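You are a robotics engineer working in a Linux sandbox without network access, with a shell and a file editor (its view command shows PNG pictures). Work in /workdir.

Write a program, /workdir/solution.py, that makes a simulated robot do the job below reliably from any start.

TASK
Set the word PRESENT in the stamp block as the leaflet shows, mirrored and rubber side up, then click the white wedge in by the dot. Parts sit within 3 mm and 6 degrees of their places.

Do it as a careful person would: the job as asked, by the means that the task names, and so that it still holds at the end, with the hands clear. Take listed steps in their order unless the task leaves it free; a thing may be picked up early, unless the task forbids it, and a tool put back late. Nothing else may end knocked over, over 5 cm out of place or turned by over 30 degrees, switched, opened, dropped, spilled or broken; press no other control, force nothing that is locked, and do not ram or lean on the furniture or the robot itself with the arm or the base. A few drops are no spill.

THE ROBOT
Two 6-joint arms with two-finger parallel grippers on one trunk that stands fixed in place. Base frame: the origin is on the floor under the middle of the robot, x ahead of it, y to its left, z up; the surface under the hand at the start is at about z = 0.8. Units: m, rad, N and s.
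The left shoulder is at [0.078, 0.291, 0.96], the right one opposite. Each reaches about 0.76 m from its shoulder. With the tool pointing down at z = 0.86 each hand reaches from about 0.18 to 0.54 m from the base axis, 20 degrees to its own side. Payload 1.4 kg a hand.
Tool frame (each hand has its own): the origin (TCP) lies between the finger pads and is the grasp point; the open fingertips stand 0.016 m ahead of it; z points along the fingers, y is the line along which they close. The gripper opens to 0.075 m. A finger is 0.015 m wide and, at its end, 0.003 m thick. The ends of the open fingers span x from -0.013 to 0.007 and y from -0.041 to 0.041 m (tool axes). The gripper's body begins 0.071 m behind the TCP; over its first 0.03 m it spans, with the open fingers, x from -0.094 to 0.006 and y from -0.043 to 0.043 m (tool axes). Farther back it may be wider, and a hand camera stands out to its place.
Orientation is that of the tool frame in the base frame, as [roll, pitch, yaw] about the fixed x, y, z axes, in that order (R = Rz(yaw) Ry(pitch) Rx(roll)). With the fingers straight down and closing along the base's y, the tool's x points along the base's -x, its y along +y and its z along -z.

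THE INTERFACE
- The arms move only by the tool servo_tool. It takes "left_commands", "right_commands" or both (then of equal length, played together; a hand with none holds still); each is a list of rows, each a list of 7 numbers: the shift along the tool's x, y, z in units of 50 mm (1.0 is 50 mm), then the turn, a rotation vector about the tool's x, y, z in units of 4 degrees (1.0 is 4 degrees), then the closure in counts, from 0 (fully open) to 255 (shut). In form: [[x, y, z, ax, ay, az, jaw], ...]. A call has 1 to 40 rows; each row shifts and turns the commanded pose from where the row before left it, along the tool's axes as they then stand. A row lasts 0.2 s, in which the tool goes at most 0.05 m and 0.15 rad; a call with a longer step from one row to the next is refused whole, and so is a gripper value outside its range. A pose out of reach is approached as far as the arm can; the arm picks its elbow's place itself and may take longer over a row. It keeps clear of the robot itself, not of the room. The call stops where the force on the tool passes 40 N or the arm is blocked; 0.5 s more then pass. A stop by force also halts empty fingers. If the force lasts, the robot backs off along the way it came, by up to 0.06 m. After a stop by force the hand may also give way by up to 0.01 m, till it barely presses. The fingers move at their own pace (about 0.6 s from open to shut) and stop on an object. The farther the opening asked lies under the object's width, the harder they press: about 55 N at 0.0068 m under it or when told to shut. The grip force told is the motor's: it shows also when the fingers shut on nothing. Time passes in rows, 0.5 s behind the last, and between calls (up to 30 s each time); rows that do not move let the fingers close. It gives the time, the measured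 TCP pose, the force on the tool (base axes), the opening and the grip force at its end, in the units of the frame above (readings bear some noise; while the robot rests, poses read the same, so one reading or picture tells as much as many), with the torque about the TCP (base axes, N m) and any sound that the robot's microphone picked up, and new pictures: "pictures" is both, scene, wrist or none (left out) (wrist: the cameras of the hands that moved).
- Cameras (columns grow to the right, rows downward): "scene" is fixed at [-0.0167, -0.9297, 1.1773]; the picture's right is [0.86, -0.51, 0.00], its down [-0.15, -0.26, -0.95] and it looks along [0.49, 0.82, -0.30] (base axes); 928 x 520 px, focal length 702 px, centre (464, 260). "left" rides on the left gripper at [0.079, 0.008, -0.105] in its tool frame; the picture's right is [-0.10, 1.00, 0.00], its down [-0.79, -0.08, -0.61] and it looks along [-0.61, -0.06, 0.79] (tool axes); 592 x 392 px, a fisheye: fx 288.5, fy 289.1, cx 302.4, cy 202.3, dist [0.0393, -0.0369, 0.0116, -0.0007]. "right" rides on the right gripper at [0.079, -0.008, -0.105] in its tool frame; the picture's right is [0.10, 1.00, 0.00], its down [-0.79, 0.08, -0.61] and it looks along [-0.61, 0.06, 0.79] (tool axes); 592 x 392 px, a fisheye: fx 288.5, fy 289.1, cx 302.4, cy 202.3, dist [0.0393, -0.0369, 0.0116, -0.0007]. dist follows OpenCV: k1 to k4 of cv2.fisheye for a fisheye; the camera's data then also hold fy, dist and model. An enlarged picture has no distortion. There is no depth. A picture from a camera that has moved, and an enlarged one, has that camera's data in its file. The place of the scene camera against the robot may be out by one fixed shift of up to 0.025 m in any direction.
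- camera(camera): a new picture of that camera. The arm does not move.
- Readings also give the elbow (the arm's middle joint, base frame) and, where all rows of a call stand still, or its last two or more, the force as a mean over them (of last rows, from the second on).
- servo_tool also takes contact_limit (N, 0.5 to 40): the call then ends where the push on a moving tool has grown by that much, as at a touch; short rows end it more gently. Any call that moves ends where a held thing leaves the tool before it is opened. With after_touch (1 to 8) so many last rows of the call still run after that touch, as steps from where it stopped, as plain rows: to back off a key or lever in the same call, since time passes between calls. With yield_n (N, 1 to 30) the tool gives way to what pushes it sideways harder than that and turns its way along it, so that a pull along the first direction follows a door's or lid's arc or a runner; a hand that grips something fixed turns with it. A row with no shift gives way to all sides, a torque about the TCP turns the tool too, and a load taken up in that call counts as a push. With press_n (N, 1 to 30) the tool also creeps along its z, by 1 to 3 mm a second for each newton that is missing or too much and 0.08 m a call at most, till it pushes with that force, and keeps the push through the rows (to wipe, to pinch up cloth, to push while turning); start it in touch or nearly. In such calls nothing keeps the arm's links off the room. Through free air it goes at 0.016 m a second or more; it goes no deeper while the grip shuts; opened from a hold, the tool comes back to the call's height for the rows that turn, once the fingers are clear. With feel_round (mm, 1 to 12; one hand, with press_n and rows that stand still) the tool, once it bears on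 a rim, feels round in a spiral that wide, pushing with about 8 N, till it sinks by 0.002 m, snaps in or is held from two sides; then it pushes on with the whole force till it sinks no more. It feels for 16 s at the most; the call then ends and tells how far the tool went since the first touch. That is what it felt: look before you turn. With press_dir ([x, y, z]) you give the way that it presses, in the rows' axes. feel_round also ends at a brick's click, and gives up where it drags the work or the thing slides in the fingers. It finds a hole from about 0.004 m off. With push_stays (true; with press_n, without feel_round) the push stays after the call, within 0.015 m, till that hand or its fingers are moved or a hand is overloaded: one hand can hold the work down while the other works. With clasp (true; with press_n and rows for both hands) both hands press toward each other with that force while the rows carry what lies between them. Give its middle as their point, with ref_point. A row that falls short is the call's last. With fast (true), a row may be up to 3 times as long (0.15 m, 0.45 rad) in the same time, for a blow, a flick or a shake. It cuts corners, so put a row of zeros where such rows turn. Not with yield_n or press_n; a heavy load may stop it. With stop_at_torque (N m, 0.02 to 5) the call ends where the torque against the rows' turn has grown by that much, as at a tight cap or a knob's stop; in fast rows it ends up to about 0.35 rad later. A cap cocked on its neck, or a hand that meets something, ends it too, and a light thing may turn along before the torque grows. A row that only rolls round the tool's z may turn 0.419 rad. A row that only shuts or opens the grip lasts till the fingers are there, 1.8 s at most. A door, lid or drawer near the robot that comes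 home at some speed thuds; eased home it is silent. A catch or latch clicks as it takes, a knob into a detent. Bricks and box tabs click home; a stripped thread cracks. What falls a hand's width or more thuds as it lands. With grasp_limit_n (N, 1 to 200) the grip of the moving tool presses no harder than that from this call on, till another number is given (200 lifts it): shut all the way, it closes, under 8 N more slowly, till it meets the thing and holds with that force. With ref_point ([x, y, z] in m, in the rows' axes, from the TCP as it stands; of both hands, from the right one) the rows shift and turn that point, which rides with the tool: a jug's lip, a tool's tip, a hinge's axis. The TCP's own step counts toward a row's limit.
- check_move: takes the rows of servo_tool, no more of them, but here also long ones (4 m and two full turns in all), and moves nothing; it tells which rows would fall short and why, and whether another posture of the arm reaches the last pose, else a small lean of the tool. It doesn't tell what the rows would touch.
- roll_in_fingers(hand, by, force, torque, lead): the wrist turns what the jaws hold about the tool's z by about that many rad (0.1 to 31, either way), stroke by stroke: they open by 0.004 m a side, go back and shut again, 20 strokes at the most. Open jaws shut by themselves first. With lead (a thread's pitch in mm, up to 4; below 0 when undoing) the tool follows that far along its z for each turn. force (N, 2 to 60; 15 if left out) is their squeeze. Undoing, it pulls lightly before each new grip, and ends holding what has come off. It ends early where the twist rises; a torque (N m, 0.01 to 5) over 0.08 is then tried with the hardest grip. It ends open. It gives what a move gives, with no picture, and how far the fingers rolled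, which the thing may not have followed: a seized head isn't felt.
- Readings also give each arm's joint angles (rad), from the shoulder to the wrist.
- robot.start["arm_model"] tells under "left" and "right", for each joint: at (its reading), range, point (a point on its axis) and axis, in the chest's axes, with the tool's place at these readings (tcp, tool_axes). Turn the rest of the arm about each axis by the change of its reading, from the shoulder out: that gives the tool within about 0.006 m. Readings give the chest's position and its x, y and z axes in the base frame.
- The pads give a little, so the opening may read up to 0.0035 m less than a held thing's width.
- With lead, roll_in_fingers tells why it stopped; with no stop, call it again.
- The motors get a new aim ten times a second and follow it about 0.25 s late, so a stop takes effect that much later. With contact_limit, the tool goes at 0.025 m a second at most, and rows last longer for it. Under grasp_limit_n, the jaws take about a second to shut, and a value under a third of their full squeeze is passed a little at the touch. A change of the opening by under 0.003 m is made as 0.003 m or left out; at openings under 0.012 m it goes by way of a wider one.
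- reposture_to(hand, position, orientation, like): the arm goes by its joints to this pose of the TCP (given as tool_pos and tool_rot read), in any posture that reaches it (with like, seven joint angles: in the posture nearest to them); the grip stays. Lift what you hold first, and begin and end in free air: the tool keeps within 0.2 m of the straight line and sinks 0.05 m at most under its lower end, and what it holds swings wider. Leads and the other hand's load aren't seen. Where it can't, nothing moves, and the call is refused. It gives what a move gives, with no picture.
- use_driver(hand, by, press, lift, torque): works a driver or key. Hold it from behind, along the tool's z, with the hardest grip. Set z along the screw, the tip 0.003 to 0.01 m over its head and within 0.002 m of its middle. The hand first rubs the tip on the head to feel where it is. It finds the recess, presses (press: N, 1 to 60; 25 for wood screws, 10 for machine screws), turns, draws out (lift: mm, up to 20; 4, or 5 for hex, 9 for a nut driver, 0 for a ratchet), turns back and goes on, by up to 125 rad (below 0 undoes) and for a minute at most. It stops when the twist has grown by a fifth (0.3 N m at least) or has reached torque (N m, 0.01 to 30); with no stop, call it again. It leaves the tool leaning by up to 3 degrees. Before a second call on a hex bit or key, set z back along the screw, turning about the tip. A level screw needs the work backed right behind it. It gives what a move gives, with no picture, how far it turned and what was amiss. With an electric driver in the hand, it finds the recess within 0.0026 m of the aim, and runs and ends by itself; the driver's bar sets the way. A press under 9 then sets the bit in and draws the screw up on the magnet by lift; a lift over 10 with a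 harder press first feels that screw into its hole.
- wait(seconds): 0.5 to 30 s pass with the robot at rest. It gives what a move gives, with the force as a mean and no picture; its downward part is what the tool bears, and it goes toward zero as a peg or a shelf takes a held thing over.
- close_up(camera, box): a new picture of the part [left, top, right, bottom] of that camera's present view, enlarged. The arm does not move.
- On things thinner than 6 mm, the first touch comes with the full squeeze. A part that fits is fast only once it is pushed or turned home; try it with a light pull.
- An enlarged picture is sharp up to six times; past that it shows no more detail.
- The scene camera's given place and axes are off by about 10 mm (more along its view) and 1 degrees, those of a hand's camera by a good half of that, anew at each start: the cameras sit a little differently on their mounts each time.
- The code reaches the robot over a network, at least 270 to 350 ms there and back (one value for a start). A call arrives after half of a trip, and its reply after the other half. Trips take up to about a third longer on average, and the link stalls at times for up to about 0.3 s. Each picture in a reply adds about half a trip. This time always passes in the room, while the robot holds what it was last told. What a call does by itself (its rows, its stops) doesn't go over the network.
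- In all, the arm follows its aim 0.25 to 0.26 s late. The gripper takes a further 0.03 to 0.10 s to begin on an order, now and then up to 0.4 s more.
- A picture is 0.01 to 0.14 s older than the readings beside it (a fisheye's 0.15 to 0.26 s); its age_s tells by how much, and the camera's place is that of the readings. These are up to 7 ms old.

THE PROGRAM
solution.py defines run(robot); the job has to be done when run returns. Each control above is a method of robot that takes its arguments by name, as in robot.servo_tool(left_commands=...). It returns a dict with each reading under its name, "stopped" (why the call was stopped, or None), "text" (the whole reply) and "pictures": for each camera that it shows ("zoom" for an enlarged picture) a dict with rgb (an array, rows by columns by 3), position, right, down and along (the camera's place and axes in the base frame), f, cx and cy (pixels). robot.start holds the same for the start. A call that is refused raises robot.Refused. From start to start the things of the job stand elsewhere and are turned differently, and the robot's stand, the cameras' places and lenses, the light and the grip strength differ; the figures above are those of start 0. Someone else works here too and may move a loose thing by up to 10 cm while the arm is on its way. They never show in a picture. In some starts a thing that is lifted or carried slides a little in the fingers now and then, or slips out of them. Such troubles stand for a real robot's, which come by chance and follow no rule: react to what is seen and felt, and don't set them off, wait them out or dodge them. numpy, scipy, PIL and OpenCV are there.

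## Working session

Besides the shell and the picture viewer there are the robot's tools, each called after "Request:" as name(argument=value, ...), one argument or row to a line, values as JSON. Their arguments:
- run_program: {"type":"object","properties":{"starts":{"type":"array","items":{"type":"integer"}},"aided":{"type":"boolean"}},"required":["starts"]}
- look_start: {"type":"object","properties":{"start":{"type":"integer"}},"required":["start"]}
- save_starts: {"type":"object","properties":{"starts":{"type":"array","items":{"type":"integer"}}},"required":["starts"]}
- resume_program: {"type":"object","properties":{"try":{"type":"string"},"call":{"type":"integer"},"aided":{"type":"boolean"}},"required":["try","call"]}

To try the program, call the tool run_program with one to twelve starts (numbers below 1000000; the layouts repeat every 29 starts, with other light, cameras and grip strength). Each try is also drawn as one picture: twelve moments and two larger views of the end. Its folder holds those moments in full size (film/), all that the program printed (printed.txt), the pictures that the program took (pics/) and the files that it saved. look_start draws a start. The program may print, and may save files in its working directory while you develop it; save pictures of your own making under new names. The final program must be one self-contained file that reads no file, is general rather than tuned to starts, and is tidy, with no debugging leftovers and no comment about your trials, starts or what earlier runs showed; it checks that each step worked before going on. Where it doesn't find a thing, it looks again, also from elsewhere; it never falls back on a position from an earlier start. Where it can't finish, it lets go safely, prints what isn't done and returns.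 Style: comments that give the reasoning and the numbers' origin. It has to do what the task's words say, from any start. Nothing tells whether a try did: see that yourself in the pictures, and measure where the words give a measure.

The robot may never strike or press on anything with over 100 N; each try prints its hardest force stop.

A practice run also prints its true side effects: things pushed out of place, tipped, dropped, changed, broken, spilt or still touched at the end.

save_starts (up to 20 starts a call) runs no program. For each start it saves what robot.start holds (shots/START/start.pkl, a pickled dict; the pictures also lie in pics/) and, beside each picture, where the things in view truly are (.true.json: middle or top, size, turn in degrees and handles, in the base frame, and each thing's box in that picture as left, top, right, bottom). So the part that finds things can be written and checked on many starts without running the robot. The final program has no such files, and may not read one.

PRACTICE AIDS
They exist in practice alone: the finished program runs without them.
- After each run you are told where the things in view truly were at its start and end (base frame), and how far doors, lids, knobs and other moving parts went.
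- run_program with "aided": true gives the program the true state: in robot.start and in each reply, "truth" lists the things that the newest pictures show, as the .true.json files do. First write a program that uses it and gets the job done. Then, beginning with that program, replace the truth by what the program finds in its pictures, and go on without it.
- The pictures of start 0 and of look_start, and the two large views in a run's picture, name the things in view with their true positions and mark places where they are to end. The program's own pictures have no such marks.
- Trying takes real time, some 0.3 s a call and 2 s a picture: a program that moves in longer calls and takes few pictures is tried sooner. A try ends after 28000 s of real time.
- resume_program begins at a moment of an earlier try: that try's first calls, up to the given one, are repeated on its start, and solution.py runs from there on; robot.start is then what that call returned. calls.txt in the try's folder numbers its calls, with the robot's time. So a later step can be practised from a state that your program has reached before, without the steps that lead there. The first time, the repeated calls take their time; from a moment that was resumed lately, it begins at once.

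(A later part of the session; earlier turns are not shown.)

```bash
cd /workdir && ls && wc -l src/*.py && df -h . && free -m
```

```text
__pycache__
build.py
cases.py
collect.py
core.py
data.py
dev.py
devlog.py
fits.pkl
getpic.py
k2.py
kin.py
m1.png
m2.png
m3.png
mont.py
mounts.pkl
np_009_start4.pkl
np_009_start9.pkl
pics
places_009_start4.pkl
places_009_start9.pkl
r4.txt
r9.txt
rec.py
replay.py
runs
shots
sol.py
sol_009.py
solution.py
src
start0
t1.py
t10.py
t11.py
t2.py
t3.py
t4.py
t5.py
t6.py
t6b.py
t6b.txt
t7.py
t8.py
t9.py
tab.py
tops.pkl
u1.py
u2.py
u3.py
u4.py
u5.py
u6.py
u7.py
u8.py
u9.py
v1.py
v2.py
v3.py
v4.py
vis.py
   114 src/0_head.py
    75 src/1_arm.py
   157 src/2_things.py
   150 src/3_view.py
   237 src/4_find.py
   170 src/5_scene.py
    68 src/6_room.py
   272 src/7_hand.py
   164 src/8_plan.py
   513 src/9_job.py
  1920 total
Filesystem      Size  Used Avail Use% Mounted on
/dev/vda        252G  2.5G   79G   4% /
               total        used        free      shared  buff/cache   available
Mem:            3984         331        3382          13         494        3653
Swap:              0           0           0
```

```bash
cd /workdir && cat src/0_head.py src/1_arm.py src/2_things.py
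```

```text
"""Set PRESENT in the stamp block, mirrored and rubber side up, and click the wedge in.

The arms' readings are off by millimetres and degrees, so all fine work is judged in the hand
cameras. Each picture is fitted to the block and its board, which tells where that hand truly is.
Parts are found by colour and outline. A part that lies on its side, or that no hand can bring to
the slot the right way round, is first set down elsewhere on the board and taken anew.

Unless a comment says otherwise, places are in metres in the block's frame: origin in the middle
of its top, x away from the robot, y along the slot away from the dot, z up. A pose is a 4 x 4
matrix, and most helpers also take stacks of them.
"""
from functools import cached_property
from itertools import product

import cv2
import numpy as np
from scipy import sparse
from scipy.spatial import ConvexHull
from scipy.spatial.transform import Rotation

rad = np.radians
norm = np.linalg.norm
UP = np.array([0.0, 0.0, 1.0])


# ---------------------------------------------------------------------------------------------
# Geometry
# ---------------------------------------------------------------------------------------------

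def rot(axis, angle):
    """Rotation about the x, y or z axis (0, 1, 2)."""
    angle = np.asarray(angle, float)
    i, j = (axis + 1) % 3, (axis + 2) % 3
    R = np.zeros(angle.shape + (3, 3))
    R[..., axis, axis] = 1
    R[..., i, i] = R[..., j, j] = np.cos(angle)
    R[..., j, i], R[..., i, j] = np.sin(angle), -np.sin(angle)
    return R


def pose(R=np.eye(3), p=(0, 0, 0)):
    R, p = np.asarray(R, float), np.asarray(p, float)
    T = np.zeros(np.broadcast_shapes(R.shape[:-2], p.shape[:-1]) + (4, 4))
    T[..., :3, :3], T[..., :3, 3], T[..., 3, 3] = R, p, 1
    return T


def inv(T):
    R = np.swapaxes(T[..., :3, :3], -1, -2)
    return pose(R, -(R @ T[..., :3, 3:])[..., 0])


def apply(T, points):
    return np.asarray(points) @ np.swapaxes(T[..., :3, :3], -1, -2) + T[..., None, :3, 3]


def twist(v):
    """The pose of a shift and a rotation vector, given as six numbers."""
    v = np.array(v, float)
    return pose(Rotation.from_rotvec(v[..., 3:]).as_matrix(), v[..., :3])


def untwist(T):
    return np.concatenate([T[..., :3, 3], Rotation.from_matrix(T[..., :3, :3]).as_rotvec()], -1)


def unit(v):
    return v / (norm(v, axis=-1, keepdims=True) + 1e-12)


def ramp(value, low, high):
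    """0 at low, 1 at high."""
    return np.clip((value - low) / (high - low), 0, 1)


def grid(xs, ys, zs):
    return np.stack(np.meshgrid(xs, ys, zs, indexing="ij"), -1).reshape(-1, 3).astype(float)


def rectangle(half_x, half_y, z, x=0.0):
    """Corners of a level rectangle, anticlockwise from above."""
    return np.array([[x + a * half_x, b * half_y, z] for a, b in ((-1, -1), (1, -1), (1, 1), (-1, 1))])


def segment(a, b, step):
    """Evenly spaced points on an edge, each with the edge's direction: rows of six numbers."""
    a, b = np.asarray(a, float), np.asarray(b, float)
    n = max(1, round(norm(b - a) / step))
    return np.hstack([a + (np.arange(n)[:, None] + 0.5) / n * (b - a), np.tile(unit(b - a), (n, 1))])


def outline(corners, step):
    return np.vstack([segment(a, b, step) for a, b in zip(corners, np.roll(corners, -1, 0))])


def solid(corners):
    """The planes (outward normal, offset) that bound the convex hull of the corners."""
    planes = ConvexHull(corners).equations
    return planes[np.unique(planes.round(5) + 0.0, axis=0, return_index=True)[1]]


def hidden(eye, points, solids, skin=-2e-4):
    """Which points the solids, thickened by skin, hide from the eye."""
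    result = np.zeros(len(points), bool)
    for planes in solids:
        a = planes[:, :3] @ eye + planes[:, 3] - skin
        b = points @ planes[:, :3].T + planes[:, 3] - skin
        t = a / np.where(np.abs(a - b) < 1e-12, -1e-12, a - b)
        result |= np.where(a > b, t, 0).max(1) < np.where(a > b, 1, t).min(1).clip(None, 1)
    return result


def carried(T, solids):
    return [planes @ inv(T) for planes in solids]
# ---------------------------------------------------------------------------------------------
# The arm's kinematics (base frame), from robot.start["arm_model"]
# ---------------------------------------------------------------------------------------------

SIDES = {"left": 1, "right": -1}
# Joints: base, shoulder, elbow, wrist pitch, wrist yaw, roll. The elbow is kept 0.4 rad short of
# straight, where small shifts of the tool would need large turns.
JOINT_LOW = np.array([-2.583, -1.536, 0.4, -1.536, -1.536, -2.059])
JOINT_HIGH = np.array([2.583, 2.059, 3.054, 1.536, 1.536, 2.059])
SHOULDER, UPPER_ARM, FOREARM, WRIST = 0.02, 0.264, (0.245, 0.06), 0.074
FLANGE_TO_TCP = np.array([0.0439, 0, 0.1663])
FORWARD = rot(1, np.pi / 2)
DOWN = rot(1, np.pi)


def arm_base(side):
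    return np.array([0.06, 0.3 * SIDES[side], 0.96])


def links(side, q):
    """The poses behind each of the six joints, and last that of the tool."""
    q = np.asarray(q, float)
    steps = [pose(rot(2, q[..., 0]), arm_base(side)),
             pose(rot(1, q[..., 1]), (SHOULDER, 0, 0)),
             pose(rot(1, q[..., 2] - np.pi / 2), (0, 0, UPPER_ARM)),
             pose(rot(1, q[..., 3]), (FOREARM[0], 0, FOREARM[1])),
             pose(rot(2, q[..., 4]), (WRIST, 0, 0)),
             pose(FORWARD @ rot(2, q[..., 5])),
             pose(p=FLANGE_TO_TCP)]
    chain = steps[:1]
    for step in steps[1:]:
        chain.append(chain[-1] @ step)
    return chain


def fk(side, q):
    return links(side, q)[-1]


def ik(side, T):
    """Joint angles for a tool pose, elbow up. Out of reach, the elbow lies beyond its range."""
    R = T[..., :3, :3]
    wrist = T[..., :3, 3] - R @ FLANGE_TO_TCP - arm_base(side)
    base = np.arctan2(wrist[..., 1], wrist[..., 0])
    along = (rot(2, -base) @ R)[..., 2]
    yaw = np.arcsin(np.clip(along[..., 1], -1, 1))
    pitch = np.arctan2(-along[..., 2], along[..., 0])
    out = np.hypot(wrist[..., 0], wrist[..., 1]) - SHOULDER - WRIST * np.cos(pitch)
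    high = wrist[..., 2] + WRIST * np.sin(pitch)
    span = np.hypot(out, high)
    cosine = (UPPER_ARM ** 2 + span ** 2 - np.hypot(*FOREARM) ** 2) / (2 * UPPER_ARM * span)
    upper = np.arctan2(high, out) + np.arccos(np.clip(cosine, -1, 1))
    fore = (np.arctan2(FOREARM[1], FOREARM[0])
            - np.arctan2(high - UPPER_ARM * np.sin(upper), out - UPPER_ARM * np.cos(upper)))
    rest = np.swapaxes(rot(2, base) @ rot(1, pitch) @ rot(2, yaw) @ FORWARD, -1, -2) @ R
    return np.stack([base, np.pi / 2 - upper, np.where(np.abs(cosine) < 1, fore + upper, 0),
                     pitch - fore, yaw, np.arctan2(rest[..., 1, 0], rest[..., 0, 0])], -1)


def joint_room(q):
    """How far the tightest joint is from its limit."""
    return np.minimum(q - JOINT_LOW, JOINT_HIGH - q).min(-1)


def attitude(yaw, tilt):
    """Fingers down, turned by yaw and leaning by tilt toward the camera's side (degrees)."""
    return rot(2, rad(yaw)) @ rot(1, -rad(tilt)) @ DOWN


def nominal_mount(side):
    """The hand camera in the tool frame, as the robot's description gives it."""
    s = SIDES[side]
    right, along = np.array([-0.0976 * s, 0.9952, 0]), np.array([-0.6092, -0.0597 * s, 0.7908])
    R = Rotation.from_matrix(np.c_[right, np.cross(along, right), along]).as_matrix()
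    return pose(R, (0.0792, 0.0078 * s, -0.1047))
# ---------------------------------------------------------------------------------------------
# The things, as measured in close-ups
# ---------------------------------------------------------------------------------------------

BLOCK_X, BLOCK_Y = 0.025, 0.0875                  # half sizes
SLOT_X, SLOT_Y, SLOT_Z = 0.0116, 0.0686, -0.009   # half sizes, and the floor
BOARD_MID, BOARD_X, BOARD_Y, BOARD_Z = -0.03, 0.105, 0.23, -0.024
TABLE_Z = -0.033
DOT_Y, DOT_RADIUS = -0.078, 0.0052
CLEAT_X, CLEAT_Y, CLEAT_Z = 0.033, 0.096, -0.016  # the cleats round the block's corners
PART_Y = 0.011                                    # every part is 22 mm across the slot

# Colour as hue (degrees) and saturation in the plane of View.chroma.
COLOURS = {"orange": (62, 1.36), "blue": (250, 0.82), "red": (31, 1.17), "green": (137, 0.74),
           "yellow": (80, 1.42), "teal": (202, 0.69), "pink": (11, 0.69), "purple": (316, 0.51)}
BOARD_CHROMA = np.array([0.095, 0.247])

# The rubber letters seen from above, hence mirrored: loops of x, y in tenths of a millimetre.
GLYPHS = {
    "T": ["-67,85 67,85 67,55 17,55 17,-85 -17,-85 -17,55 -67,55"],
    "N": ["-84,85 -48,85 -48,-25 54,85 84,85 84,-85 48,-85 48,25 -54,-85 -84,-85"],
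    "E": ["-56,85 59,85 59,-85 -59,-85 -59,-55 18,-55 18,-15 -54,-15 -54,15 18,15 18,55 -56,55"],
    "S": ["-9,86 -32,80 -46,71 -46,34 -21,50 -6,55 12,51 17,41 10,29 -26,7 -45,-10 -54,-38 -48,-59 "
          "-34,-75 -18,-83 4,-86 30,-80 52,-66 52,-24 31,-43 8,-54 -10,-51 -17,-38 -10,-25 28,-1 "
          "45,14 54,40 50,58 34,76 16,83"],
    "R": ["72,85 4,85 -13,78 -26,67 -35,51 -36,26 -31,11 -14,-6 -74,-85 -30,-85 6,-34 20,-21 36,-19 "
          "36,-85 72,-85", "36,53 36,16 20,16 6,22 1,34 5,46 18,53"],
    "P": ["62,85 -8,85 -27,82 -43,75 -55,63 -63,45 -62,17 -54,2 -41,-9 -22,-15 24,-18 24,-85 62,-85",
          "22,52 22,16 -7,16 -17,20 -23,33 -18,47 -4,52"],
}

# The leaflet's order, from the slot's far end to the dot: letter, colour, width.
WORD = [("T", "orange", 0.018), ("N", "blue", 0.021), ("E", "red", 0.016), ("S", "green", 0.015),
        ("E", "red", 0.016), ("R", "yellow", 0.019), ("P", "teal", 0.017), ("wedge", None, 0.014)]
SPARES = [("L", "pink", 0.014), ("A", "purple", 0.020)]


def ground(points):
    """Height of the table, the board, the cleats or the block under the points."""
    x, y = np.abs(points[..., 0]), np.abs(points[..., 1])
    z = np.where((np.abs(points[..., 0] - BOARD_MID) < BOARD_X) & (y < BOARD_Y), BOARD_Z, TABLE_Z)
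    z = np.where((x < CLEAT_X) & (y < CLEAT_Y) & (y > SLOT_Y) & (x > 0.008), CLEAT_Z, z)
    z = np.where((x < BLOCK_X) & (y < BLOCK_Y), 0.0, z)
    # The slot counts as a little larger, or a part seen slightly off in it would be put on its rim.
    return np.where((x < SLOT_X + 0.0012) & (y < SLOT_Y + 0.002), SLOT_Z, z)


class Fixture:
    """The edges of the block and its board, against which every picture is placed."""

    def __init__(self):
        turn = np.arange(16) * np.pi / 8
        dot = np.c_[DOT_RADIUS * np.cos(turn), DOT_Y + DOT_RADIUS * np.sin(turn), np.full(16, 0.0008)]
        groups = {"rim": outline(rectangle(BLOCK_X, BLOCK_Y, 0), 0.003),
                  "foot": outline(rectangle(BLOCK_X, BLOCK_Y, BOARD_Z + 0.001), 0.004),
                  "slot": outline(rectangle(SLOT_X, SLOT_Y, 0), 0.003),
                  "floor": outline(rectangle(SLOT_X, SLOT_Y, SLOT_Z), 0.005),
                  "dot": outline(dot, 0.01),
                  "board": outline(rectangle(BOARD_X, BOARD_Y, BOARD_Z, BOARD_MID), 0.008),
                  "board foot": outline(rectangle(BOARD_X, BOARD_Y, TABLE_Z + 0.0018, BOARD_MID), 0.012)}
        self.edges = np.vstack(list(groups.values()))
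        self.names = np.concatenate([[name] * len(edges) for name, edges in groups.items()])
        self.short = np.abs(self.edges[:, 3]) > 0.5             # those across the slot
        self.solids = [solid(grid((BOARD_MID - BOARD_X, BOARD_MID + BOARD_X), (-BOARD_Y, BOARD_Y),
                                  (TABLE_Z, BOARD_Z)))]
        for s in (1, -1):
            self.solids += [solid(grid((s * SLOT_X, s * BLOCK_X), (-BLOCK_Y, BLOCK_Y), (BOARD_Z, 0))),
                            solid(grid((-BLOCK_X, BLOCK_X), (s * SLOT_Y, s * BLOCK_Y), (BOARD_Z, 0)))]
            self.solids += [solid(grid((s * 0.008, s * CLEAT_X), (t * SLOT_Y, t * CLEAT_Y), (BOARD_Z, CLEAT_Z)))
                            for t in (1, -1)]


FIXTURE = Fixture()
BODY, OUTSIDE, PLATE, RUBBER = range(4)           # what a spot of a picture may show
CORNER, PLATE_FOOT, LETTER_FOOT, LETTER_TOP = range(4)             # kinds of edges
BODY_TOP, PLATE_TOP = 0.0088, 0.0105              # of a stamp, from its middle


class Part:
    """A stamp or the wedge. Its frame: x along its width, y up the letter, z to the rubber side."""

    def __init__(self, name, colour, width):
        self.name, self.colour = name, colour
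        self.pose = None                          # where it was last seen; None once it is lifted
        self.lost = True                          # it is neither there nor in a hand
        self.detail = 0                           # pixels to the millimetre in the picture that gave the pose
        self.seated = False
        self.symmetric = name in ("N", "wedge")   # alike after a half turn about z
        a, b = width / 2, PART_Y
        if colour:    # a body with a chamfered foot, then a pale plate, then the rubber letter
            c, top, taper, inset = 0.012, BODY_TOP, 0.0012, 0.0012
        else:         # the wedge tapers on all sides toward its foot
            c, top, taper, inset = 0.010, 0.010, 0.005, 0.003
        self.half = np.array([a, b, c])
        rings = [rectangle(a - inset, b - inset, -c), rectangle(a, b, taper - c), rectangle(a, b, top)]
        plate = [rectangle(a - 0.001, b - 0.001, z) for z in (BODY_TOP, PLATE_TOP)] * bool(colour)
        self.pieces = [solid(np.vstack(piece)) for piece in (rings, plate) if piece]
        self.solid = solid(np.vstack(rings + plate))
        loops = [np.array([pair.split(",") for pair in loop.split()], np.float32) * 1e-4
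                 for loop in GLYPHS.get(name, [])]

        # Points on its edges, each with its kind and the normals of the two faces that meet there.
        edges = [outline(ring, 0.002) for ring in rings]
        edges += [segment(p, q, 0.002) for low, high in zip(rings, rings[1:]) for p, q in zip(low, high)]
        edges, body = np.vstack(edges), self.pieces[0]
        self.skin = np.vstack([edges[:, :3], rectangle(a * 0.6, b * 0.7, c)])
        groups = [(edges, CORNER, body[np.argsort(-(edges[:, :3] @ body[:, :3].T + body[:, 3]))[:, :2], :3])]
        raised = [(ring, PLATE_FOOT) for ring in plate[:1]]
        for k, loop in enumerate(loops):          # anticlockwise, but a hole clockwise
            loop = loop if (cv2.contourArea(loop * 1e3, True) > 0) == (k == 0) else loop[::-1]
            raised += [(np.c_[loop, np.full(len(loop), z)], kind) for z, kind in ((PLATE_TOP, LETTER_FOOT), (c, LETTER_TOP))]
        for ring, kind in raised:
            edges = outline(ring, 0.002)
            groups.append((edges, kind, np.stack(np.broadcast_arrays(np.cross(edges[:, 3:], UP), UP), 1)))
        self.edges = np.vstack([edges for edges, _, _ in groups])
        self.kinds = np.concatenate([[kind] * len(edges) for edges, kind, _ in groups])
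        self.faces = np.vstack([faces for _, _, faces in groups])

        # Spots on its faces: place, normal and what they show.
        spread = np.linspace(-0.75, 0.75, 4)
        heights = (top + taper - c) / 2 + spread * (top - taper + c) / 2
        spots = [(grid(spread * (a - inset), spread * (b - inset), [-c]), -UP, BODY)]
        for s in (1, -1):
            spots += [(grid([s * a], spread * b, heights), (s, 0, 0), BODY),
                      (grid(spread * a, [s * b], heights), (0, s, 0), BODY)]
            if colour:
                spots += [(grid([s * (a - 0.001)], spread * b, [0.0098]), (s, 0, 0), PLATE),
                          (grid(spread * a, [s * (b - 0.001)], [0.0098]), (0, s, 0), PLATE)]
        if not colour:
            spots.append((grid(spread * a, spread * b, [top]), UP, BODY))
        if loops:
            points = grid(np.linspace(0.0018 - a, a - 0.0018, 9), np.linspace(0.0018 - b, b - 0.0018, 12), [0])
            inside = np.array([[cv2.pointPolygonTest(loop * 1e3, (x * 1e3, y * 1e3), True) for loop in loops]
                               for x, y, _ in points])             # in mm
            inside = (inside * ([1] + [-1] * (len(loops) - 1))).min(1)
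            spots += [(points[inside > 0.3] + c * UP, UP, RUBBER), (points[inside < -0.5] + 0.011 * UP, UP, PLATE)]
        self.spots = np.vstack([points for points, _, _ in spots])
        self.normals = np.vstack([np.tile(normal, (len(points), 1)) for points, normal, _ in spots])
        self.shows = np.concatenate([[shows] * len(points) for points, _, shows in spots])

    def settled(self, T):
        """The pose raised or lowered until the part rests on what is under it."""
        points = apply(T, self.skin * 0.999)
        T = T.copy()
        T[..., 2, 3] += (ground(points) - points[..., 2]).max(-1)
        return T


def finger_solids(opening):
    """The gripper as far as it shows in its own camera (tool frame)."""
    # Sections of a finger: z, front x, back x, thickness.
    sections = [(0.016, 0.006, -0.006, 0.003), (-0.012, 0.007, -0.027, 0.008), (-0.062, 0.008, -0.07, 0.027)]
    solids = [solid(grid((-0.094, 0.008), (-0.06, 0.06), (-0.1, -0.058)))]
    for s, pair in product((1, -1), zip(sections, sections[1:])):
        solids.append(solid([[x, s * y, z] for z, front, back, thick in pair for x in (front, back)
                             for y in (opening / 2, opening / 2 + thick)]))
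    return solids
```

```bash
cd /workdir && cat src/3_view.py src/4_find.py
```

```text
# ---------------------------------------------------------------------------------------------
# Pictures
# ---------------------------------------------------------------------------------------------

NUDGES = twist(np.eye(6) * 1e-5)


def sample(image, pixels):
    """The image between its pixels, at places given in an array of any shape."""
    flat = np.asarray(pixels, np.float32).reshape(-1, 2)
    sheet = np.resize(flat, (len(flat) // 1024 + 1, 1024, 2))      # remap wants a 2-D table
    values = cv2.remap(image, sheet, None, cv2.INTER_LINEAR, borderMode=cv2.BORDER_REPLICATE)
    channels = image.shape[2:]
    return values.reshape((-1,) + channels)[:len(flat)].reshape(pixels.shape[:-1] + channels)


def blur(image, sigma):
    return cv2.GaussianBlur(image, (0, 0), sigma)


class View:
    """A picture of a hand camera, with the camera's pose and the fingers that stand in it."""

    def __init__(self, picture, camera_pose, fingers):
        self.rgb = picture["rgb"].astype(np.float32)
        self.focal = np.array([picture["f"], picture.get("fy", picture["f"])])
        self.centre = np.array([picture["cx"], picture["cy"]])
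        self.dist = picture["dist"] if picture.get("model") == "fisheye" else None
        self.pose = camera_pose
        self.fingers = fingers                    # solids in the camera's frame
        self.placed = False                       # whether the block and board in it bear that pose out
        self.board_colour = np.array([160.0, 145.0, 118.0])        # until balance() has measured it

    @property
    def eye(self):
        return self.pose[:3, 3]

    @cached_property
    def tone(self):
        """The root of the brightness, in which the grain is about as strong in shade as in light."""
        return np.sqrt(blur(self.rgb, max(0.6, self.focal[0] / 1100)) + 4)

    @cached_property
    def grain(self):
        """The steepness of the tone where the picture shows no edge."""
        return np.median(norm(self.tone[2::3, ::3] - self.tone[:-2:3, ::3], axis=-1)) / 2 + 0.004

    def bend(self, angle):
        """The distance from the picture's centre, in focal lengths, of a ray at this angle."""
        if self.dist is None:
            return np.tan(np.minimum(angle, 1.5))
        return angle * (1 + angle ** 2 * np.polyval(self.dist[::-1], angle ** 2))

    def pixels(self, points):
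        local = (points - self.eye) @ self.pose[:3, :3]
        off_axis = np.hypot(local[..., :1], local[..., 1:2]) + 1e-12
        return local[..., :2] / off_axis * self.bend(np.arctan2(off_axis, local[..., 2:])) * self.focal + self.centre

    def sees(self, points, solids=()):
        """Which points lie in the picture, behind neither the fingers nor the given solids."""
        pixels = self.pixels(points)
        ok = ((pixels > 4) & (pixels < np.array(self.rgb.shape[1::-1]) - 5)).all(-1)
        if self.dist is not None:
            ok &= norm(pixels - self.centre, axis=-1) < 296         # the fisheye's corners are black
        ok &= ~hidden(self.eye, points, carried(self.pose, self.fingers), skin=0.002)
        return ok & ~hidden(self.eye, points, solids)

    def scale(self, point):
        """Pixels to the millimetre at that point."""
        return self.focal[0] / norm(point - self.eye) / 1000

    def balance(self):
        """Measures the board's colour, against which all others are judged."""
        points = grid(np.linspace(-0.13, 0.07, 21), np.linspace(-0.22, 0.22, 45), [BOARD_Z])
        points = points[self.sees(points, FIXTURE.solids)]
        if len(points) > 20:
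            self.board_colour = np.median(sample(self.rgb, self.pixels(points)), 0)

    def chroma(self, rgb):
        """Log ratios red/green and yellow/blue, zero on grey, and log brightness against the board."""
        logs = np.log((rgb + 6) / (self.board_colour + 6))
        return logs @ np.array([[1, 0.5], [-1, 0.5], [0, -1]]) + BOARD_CHROMA, logs.mean(-1)

    def likeness(self, rgb, colour):
        """How far each pixel looks like a part's body, like anything else, like plate, like rubber."""
        chroma, brightness = self.chroma(rgb)
        saturation = norm(chroma, axis=-1)
        if colour is None:
            # The wedge is paler than the board, though its shaded sides take on the board's tint.
            body = np.maximum(ramp(saturation, 0.22, 0.14), ramp(saturation, 0.45, 0.35) * ramp(brightness, -0.15, -0.3))
            body *= ramp(brightness, -1.3, -0.9)
        else:
            hue, full = COLOURS[colour]
            along = chroma @ [np.cos(rad(hue)), np.sin(rad(hue))]
            across = np.abs(chroma @ [-np.sin(rad(hue)), np.cos(rad(hue))])
            body = ramp(along / full, 0.4, 0.65) * ramp(across, 0.26, 0.14)
        dull = ramp(saturation, 0.6, 0.4)
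        return np.stack([body, 1 - body, dull * ramp(brightness, -0.9, -0.4), dull * ramp(brightness, -0.5, -0.9)])

    def edge_normals(self, T, edges):
        """Where the edges of a thing at pose T show, and the picture's direction across them."""
        pixels = self.pixels(apply(T, edges[:, :3]))
        along = unit(self.pixels(apply(T, edges[:, :3] + 1e-4 * edges[:, 3:])) - pixels)
        return pixels, along[:, ::-1] * [1, -1]

    def edge_slopes(self, T, edges, pixels, normals):
        """How those edges move across themselves as the thing shifts and turns in its own frame."""
        return np.einsum("kij,ij->ik", self.pixels(apply(T @ NUDGES, edges[:, :3])) - pixels, normals) * 1e5


def profiles(image, pixels, normals, offsets, length=1.5):
    """The image along each normal, averaged over a short piece of the edge."""
    along = normals[:, ::-1] * [1, -1]
    places = pixels[:, None] + normals[:, None] * offsets[:, None]
    return np.mean([sample(image, places + along[:, None] * t) for t in np.linspace(-length, length, 5)], 0)


def nearest_peak(response, offsets, spread):
    """Place and height of each row's strongest peak, near ones being preferred."""
    rows = np.arange(len(response))
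    before, middle, after = response[:, :-2], response[:, 1:-1], response[:, 2:]
    peaks = np.where((middle >= before) & (middle >= after), middle, 0)
    k = (peaks * np.exp(-0.5 * (offsets[1:-1] / spread) ** 2)).argmax(1)
    a, b, c = before[rows, k], middle[rows, k], after[rows, k]
    between = np.clip(0.5 * (a - c) / np.minimum(a - 2 * b + c, -1e-9), -0.5, 0.5)
    return offsets[k + 1] + between * (offsets[1] - offsets[0]), peaks[rows, k]


def find_edges(view, pixels, normals, reach, length=1.5):
    """The offset (pixels) and steepness (tone to the pixel) of the edge within reach of each place."""
    step = max(0.5, reach / 12)
    offsets = np.arange(-np.ceil(reach / step) - 2, np.ceil(reach / step) + 3) * step
    tones = profiles(view.tone, pixels, normals, offsets, length)
    return nearest_peak(norm(tones[:, 2:] - tones[:, :-2], axis=-1) / (2 * step), offsets[1:-1], 0.7 * reach)


def robust_step(slopes, offsets, weights, scale, prior, pull):
    """Least squares that drop offsets far beyond scale; prior (information) draws the step to pull."""
    step = np.zeros(len(prior))
    for slack in (4, 2, 1, 1, 1):
        w = weights / (1 + ((offsets - slopes @ step) / (scale * slack)) ** 2) ** 2 / scale ** 2
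        information = slopes.T @ (slopes * w[:, None]) + prior
        step = np.linalg.solve(information, slopes.T @ (w * offsets) + prior @ pull)
    return step, information


def firmness(spread, axes=np.eye(3)):
    """The information of a shift and a turn that are known to these spreads along the given axes."""
    both = np.kron(np.eye(2), axes)
    return both @ np.diag(1 / np.asarray(spread) ** 2) @ both.T
# ---------------------------------------------------------------------------------------------
# Finding a part's pose
# ---------------------------------------------------------------------------------------------

def resting_turns(leaning):
    """Orientations 15 degrees apart: flat on each face and, if leaning, also resting on an edge."""
    tilts = rad(np.arange(0, 360, 15 if leaning else 90))
    turns = np.concatenate([rot(0, tilts), rot(1, tilts), rot(1, np.pi / 2) @ rot(2, tilts)])
    turns = turns[np.unique(turns[:, 2].round(3) + 0.0, axis=0, return_index=True)[1]]
    return (rot(2, rad(np.arange(0, 360, 15)))[:, None] @ turns).reshape(-1, 3, 3)


def lean(T):
    """The angle by which a part is off resting flat on a face."""
    return np.arccos(np.abs(T[..., 2, :3]).max(-1).clip(0, 1))


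def flattened(T):
    """The pose turned the shortest way until a face is level."""
    axis = np.abs(T[2, :3]).argmax()
    up = T[:3, axis] * np.sign(T[2, axis])
    turn = Rotation.from_rotvec(unit(np.cross(up, UP)) * lean(T)).as_matrix()
    return pose(turn @ T[:3, :3], T[:3, 3])


def by_a_step(point, radius):
    """Whether a part within radius (mm) of the point could lean on a step of the ground."""
    span = np.linspace(-1, 1, 5) * (radius + 14) / 1000
    return np.ptp(ground(point + grid(span, span, [0]))) > 0


def facing(part, eyes):
    """For eyes in the part's frame: which edges show, which of them border it, and how squarely
    each spot is seen."""
    turned = np.einsum("...ei,efi->...ef", unit(eyes[..., None, :] - part.edges[:, :3]), part.faces) > 0.05
    one, both = turned[..., 0] != turned[..., 1], turned.all(-1)
    shown = np.select([part.kinds == CORNER, part.kinds == LETTER_TOP], [one | both, one & turned[..., 1]], both)
    square = np.einsum("...si,si->...s", unit(eyes[..., None, :] - part.spots), part.normals).clip(0)
    return shown, one & (part.kinds == CORNER), square


def feature_maps(view, part, axes, distance, half, solids):
    """A square of the picture, as a camera with these axes would show it at a pixel to the
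    millimetre: four maps of likeness, then eight of straight sharp edges, one for each direction."""
    span = (np.arange(6 * half + 3) - 3 * half - 1) / 3000          # worked out three times finer
    points = view.eye + np.stack(np.broadcast_arrays(span, span[:, None], distance), -1) @ axes.T
    pixels = view.pixels(points)
    tone = sample(view.tone, pixels)
    size = (2 * half + 1,) * 2
    maps = [cv2.resize(m, size, interpolation=cv2.INTER_AREA) for m in view.likeness(tone ** 2 - 4, part.colour)]
    dx, dy = (cv2.Sobel(tone, -1, *order, scale=1 / 8) for order in ((1, 0), (0, 1)))
    for angle in np.arange(8) * np.pi / 8:
        c, s = np.cos(angle), np.sin(angle)
        y, x = np.mgrid[-6:7, -6:7]
        line = np.exp(-0.5 * ((x * c + y * s) / 0.6) ** 2 - 0.5 * ((y * c - x * s) / 3) ** 2)
        line = (line / line.sum()).astype(np.float32)
        across = norm(cv2.filter2D(dy * np.float32(c) - dx * np.float32(s), -1, line.T[::-1]), axis=-1)
        along = cv2.filter2D(norm(dx * np.float32(c) + dy * np.float32(s), axis=-1), -1, line.T[::-1])
        sharp = (across - blur(across, 4)).clip(0)                  # leaves out soft shadows
        maps.append(blur(cv2.dilate(sharp / (sharp + along + 0.02), np.ones((3, 3))), 1.5)[1::3, 1::3])
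    maps = np.array(maps, np.float32)
    seen = view.sees(points[1::3, 1::3].reshape(-1, 3), solids).reshape(size)
    return np.where(seen, maps, np.float32([0.5] * 4 + [0.2] * 8)[:, None, None])


def rough_poses(view, part, turns, near, radius, solids=()):
    """Slides the part in each orientation over the picture as a template, within radius (mm) of a
    point. Gives each one's best score and pose; how far off it is, this cannot tell."""
    ahead = unit(near - view.eye)
    right = unit(np.cross(ahead, view.pose[:3, 1]))
    axes, distance = np.c_[right, np.cross(ahead, right), ahead], norm(near - view.eye)
    half = radius + 24                             # no part reaches 24 mm from its middle
    maps = feature_maps(view, part, axes, distance, half, solids)

    def project(points):
        local = points @ np.swapaxes(turns, 1, 2) @ axes
        return local[..., :2] * 1000 * distance / (distance + local[..., 2:])

    shown, border, square = facing(part, (view.eye - near) @ turns)
    places = project(part.edges[:, :3])
    along = project(part.edges[:, :3] + 1e-4 * part.edges[:, 3:]) - places
    direction = np.round(np.arctan2(along[..., 1], along[..., 0]) * 8 / np.pi).astype(int) % 8
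    length = shown * norm(along, axis=-1)
    terms = [(places, 4 + direction, length / length.sum(1, keepdims=True)),
             (project(part.spots), part.shows, square / square.sum(1, keepdims=True) * (1 if part.colour else 0.3))]
    if part.colour:
        terms.append((places + 2 * unit(places), OUTSIDE, 0.6 * border / border.sum(1, keepdims=True)))
    side = 2 * half + 1
    cells = np.hstack([(kind * side + half + at[..., 1].round()) * side + half + at[..., 0].round()
                       for at, kind, _ in terms]).astype(int)
    weights = np.hstack([weight for _, _, weight in terms])
    rows, columns = np.nonzero(weights)
    used, which = np.unique(cells[rows, columns], return_inverse=True)
    templates = sparse.csr_matrix((weights[rows, columns].astype(np.float32), (rows, which)))
    shifts = np.array([s for s in product(range(-radius, radius + 1), repeat=2) if np.hypot(*s) <= radius])
    scores = templates @ maps.ravel()[used[:, None] + shifts @ [1, side]]
    rays = np.c_[shifts[scores.argmax(1)] / 1000, np.full(len(turns), distance)] @ axes.T
    return scores.max(1), pose(turns, view.eye + rays)


def difference(part, A, B):
    """How far the part's corners lie apart between two poses."""
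    corners = grid((-1, 1), (-1, 1), (-1, 1)) * part.half
    twins = [corners, corners * [-1, -1, 1]][:1 + part.symmetric]
    return min(norm(apply(A, corners) - apply(B, twin), axis=-1).max() for twin in twins)


def shown_edges(view, part, T, solids):
    """The indices of the part's edge points that the view shows, and which of them border it."""
    eye = apply(inv(T), [view.eye])[0]
    shown, border, _ = facing(part, eye)
    shown &= ~hidden(eye, part.edges[:, :3], part.pieces)
    shown[shown] = view.sees(apply(T, part.edges[shown, :3]), solids)
    return np.flatnonzero(shown), border[shown]


def match_edges(view, part, T, solids, reach):
    """Looks within reach (mm) of each shown edge point for an edge with the right colours on its
    two sides. Gives the offsets (mm), their slopes, how clear each find is and how much it counts."""
    shown, border = shown_edges(view, part, T, solids)
    edges, kinds, (wall, floor) = part.edges[shown], part.kinds[shown], np.swapaxes(part.faces[shown], 0, 1)
    scale = view.scale(T[:3, 3])
    pixels, normals = view.edge_normals(T, edges)
    # The normals are to point away from the body's colour, or away from the dark letter.
    inward = np.where((kinds == PLATE_FOOT)[:, None], wall - floor, np.where((kinds == LETTER_FOOT)[:, None], floor - wall, -wall - floor))
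    normals *= -np.sign(((view.pixels(apply(T, edges[:, :3] + 1e-4 * inward)) - pixels) * normals).sum(1))[:, None]

    reach, beside = max(1.5, reach * scale), max(1.5, 0.5 * scale)              # pixels
    step = max(0.5, reach / 14)
    side = int(np.ceil(beside / step))
    count = int(np.ceil(reach / step)) + 1
    offsets = np.arange(-count - side, count + side + 1) * step
    tones = profiles(view.tone, pixels, normals, offsets, 0.6 * scale)
    steepness = norm(np.gradient(tones, step, axis=1), axis=-1)[:, side:-side]
    body, light = view.likeness(tones ** 2 - 4, part.colour)[BODY], np.log(tones.mean(-1))
    inner, outer = body[:, :-2 * side], body[:, 2 * side:]
    crease, letter = ((kinds == CORNER) & ~border)[:, None], (kinds >= LETTER_FOOT)[:, None]
    # White paper looks like the wedge, so what lies beyond its outline matters less.
    right = np.where(crease, inner * outer, inner * (1 - (0.85 if part.colour else 0.5) * outer))
    right = np.where(letter, (1 - inner) * ramp(light[:, 2 * side:] - light[:, :-2 * side], 0, 0.12), right)
    offset, height = nearest_peak(steepness * (0.03 + right), offsets[side:-side], 0.7 * reach)
    at = np.arange(len(offset)), np.round(offset / step).astype(int).clip(-count, count) + count
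    clarity = ramp(steepness[at] / view.grain, 1.5, 5) * ramp(right[at], 0.05, 0.5)
    # Light may fall alike on the two faces of a crease.
    worth = np.where(crease[:, 0], 0.4, 1) * min(1, scale / 3)
    return offset / scale, view.edge_slopes(T, edges, pixels, normals) / scale, clarity, worth


def fit_part(views, part, T, rule, prior, solids, reaches=(2.5, 1.5, 1.0, 0.7)):
    """The pose near T whose edges fit the pictures, drawn by prior to the pose that rule(T) gives."""
    for reach in reaches:
        offsets, slopes, clarity, worth = map(np.concatenate, zip(*(match_edges(view, part, T, solids, reach) for view in views)))
        R, aim = T[:3, :3], rule(T)
        slopes = (slopes.reshape(-1, 2, 3) @ R.T).reshape(-1, 6)
        pull = untwist(pose(aim[:3, :3] @ R.T, aim[:3, 3] - T[:3, 3]))
        step, _ = robust_step(slopes, offsets, 0.3 * clarity * worth, reach / 3, prior, pull)
        T = pose(twist(step)[:3, :3] @ R, T[:3, 3] + step[:3])
    return T


def fit_resting(views, part, T, solids):
    """Refines the pose of a part that lies on the ground, flat or leaning as it is in T."""
    if lean(T) > 0.05:
        T = fit_part(views, part, T, part.settled, firmness((0.01, 0.01, 0.004, 0.2, 0.2, 0.3)), solids)
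    if lean(T) <= 0.05:
        T = fit_part(views, part, T, lambda A: part.settled(flattened(A)),
                     firmness((0.01, 0.01, 0.0005, 0.01, 0.01, 0.3)), solids)
    return T


def agreement(views, part, T, solids):
    """How well the pictures bear a pose out: the shares of its edges and of its colours found."""
    # Sums and weights. The weights start above zero, so a pose that explains more counts for more.
    edge_hits, colour_hits = [(0, 8)], [(0, 4)]
    for view in views:
        scale = view.scale(T[:3, 3])
        worth = min(1, scale / 3)
        offsets, _, clarity, counts = match_edges(view, part, T, solids, 1.0)
        edge_hits.append((clarity * ramp(np.abs(offsets) * min(1, scale / 2), 0.6, 0.25) @ counts, counts.sum()))
        _, border, square = facing(part, apply(inv(T), [view.eye])[0])
        points, shows, weights = apply(T, part.spots), part.shows, square
        if part.colour:
            rim = apply(T, part.edges[border, :3])
            ahead = unit(T[:3, 3] - view.eye)
            outward = rim - T[:3, 3]
            points = np.vstack([points, rim + 0.0015 * unit(outward - np.outer(outward @ ahead, ahead))])
            shows, weights = np.r_[shows, [OUTSIDE] * len(rim)], np.r_[weights, [0.5] * len(rim)]
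        weights = weights * view.sees(points, solids) * worth
        likeness = view.likeness(sample(view.rgb, view.pixels(points)), part.colour)
        colour_hits.append((likeness[shows, np.arange(len(points))] @ weights, weights.sum()))
    return np.array([np.divide(*np.sum(hits, 0)) for hits in (edge_hits, colour_hits)])


def merit(views, part, T, solids):
    """One score for a resting pose. Colour counts only as far as edges bear it out, for paper has
    the wedge's colour all over; and leaning is less likely than lying flat."""
    edges, colours = agreement(views, part, T, solids)
    return (edges + min(colours, edges + 0.25)) / 2 - 0.03 * (lean(T) > 0.1)


def locate(views, part, near, radius, solids):
    """Resting poses near a point that the first picture suggests, refined in all: (score, pose), best first."""
    leaning, eye = by_a_step(near, radius), views[0].eye
    scores, poses = rough_poses(views[0], part, resting_turns(leaning), near, radius)
    starts, found = [], []
    for T in poses[np.argsort(0.02 * (lean(poses) > 0.1) - scores)[:400]]:
        ray = T[:3, 3] - eye
        for _ in range(3):                         # along the line of sight, onto what it rests on
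            T[:3, 3] = eye + ray * (part.settled(T)[2, 3] - eye[2]) / ray[2]
        if all(difference(part, T, other) > 0.005 for other in starts):
            starts.append(T)
            T = fit_resting(views, part, T, solids)
            found.append((merit(views, part, T, solids), T))
            if len(found) == (16 if leaning else 7):
                break
    return sorted(found, key=lambda pair: -pair[0])


def locate_held(view, part, tool, held, solids):
    """How well a held part's edges fit and its pose in the tool frame, given where it was before."""
    def refine(start, spread, reaches):
        T = fit_part([view], part, start, lambda _: start, firmness(spread, tool[:3, :3]), solids, reaches)
        return agreement([view], part, T, solids)[0], inv(tool) @ T

    before = tool @ held
    stayed = refine(before, (0.0005, 0.0005, 0.0005, 0.01, 0.015, 0.01), (1.2, 0.7, 0.7))
    # Between flat pads it can only slide along them and turn about the line of closing.
    play = 0.02 if np.abs(held[1, :3]).max() > 0.97 else 0.15
    turns = (tool @ pose(rot(1, rad(np.arange(-60, 61, 6)))) @ held)[:, :3, :3]
    scores, poses = rough_poses(view, part, turns, before[:3, 3], 10, solids)
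    starts = [before, *poses[np.argsort(-scores)[:4]]]
    if stayed[0] < 0.7:                            # the block's colour can mislead the template
        aside = unit(np.cross(tool[:3, 1], view.eye - before[:3, 3]))
        starts += [pose(turns[k], before[:3, 3] + shift * aside) for k in (6, 8, 10, 12, 14) for shift in (-0.004, 0, 0.004)]
    slid = max((refine(T, (0.003, 0.001, 0.003, play, 0.1, play), (2, 1.5, 1, 0.7, 0.7)) for T in starts),
               key=lambda pair: pair[0])
    return slid if slid[0] > stayed[0] + 0.05 else stayed
```

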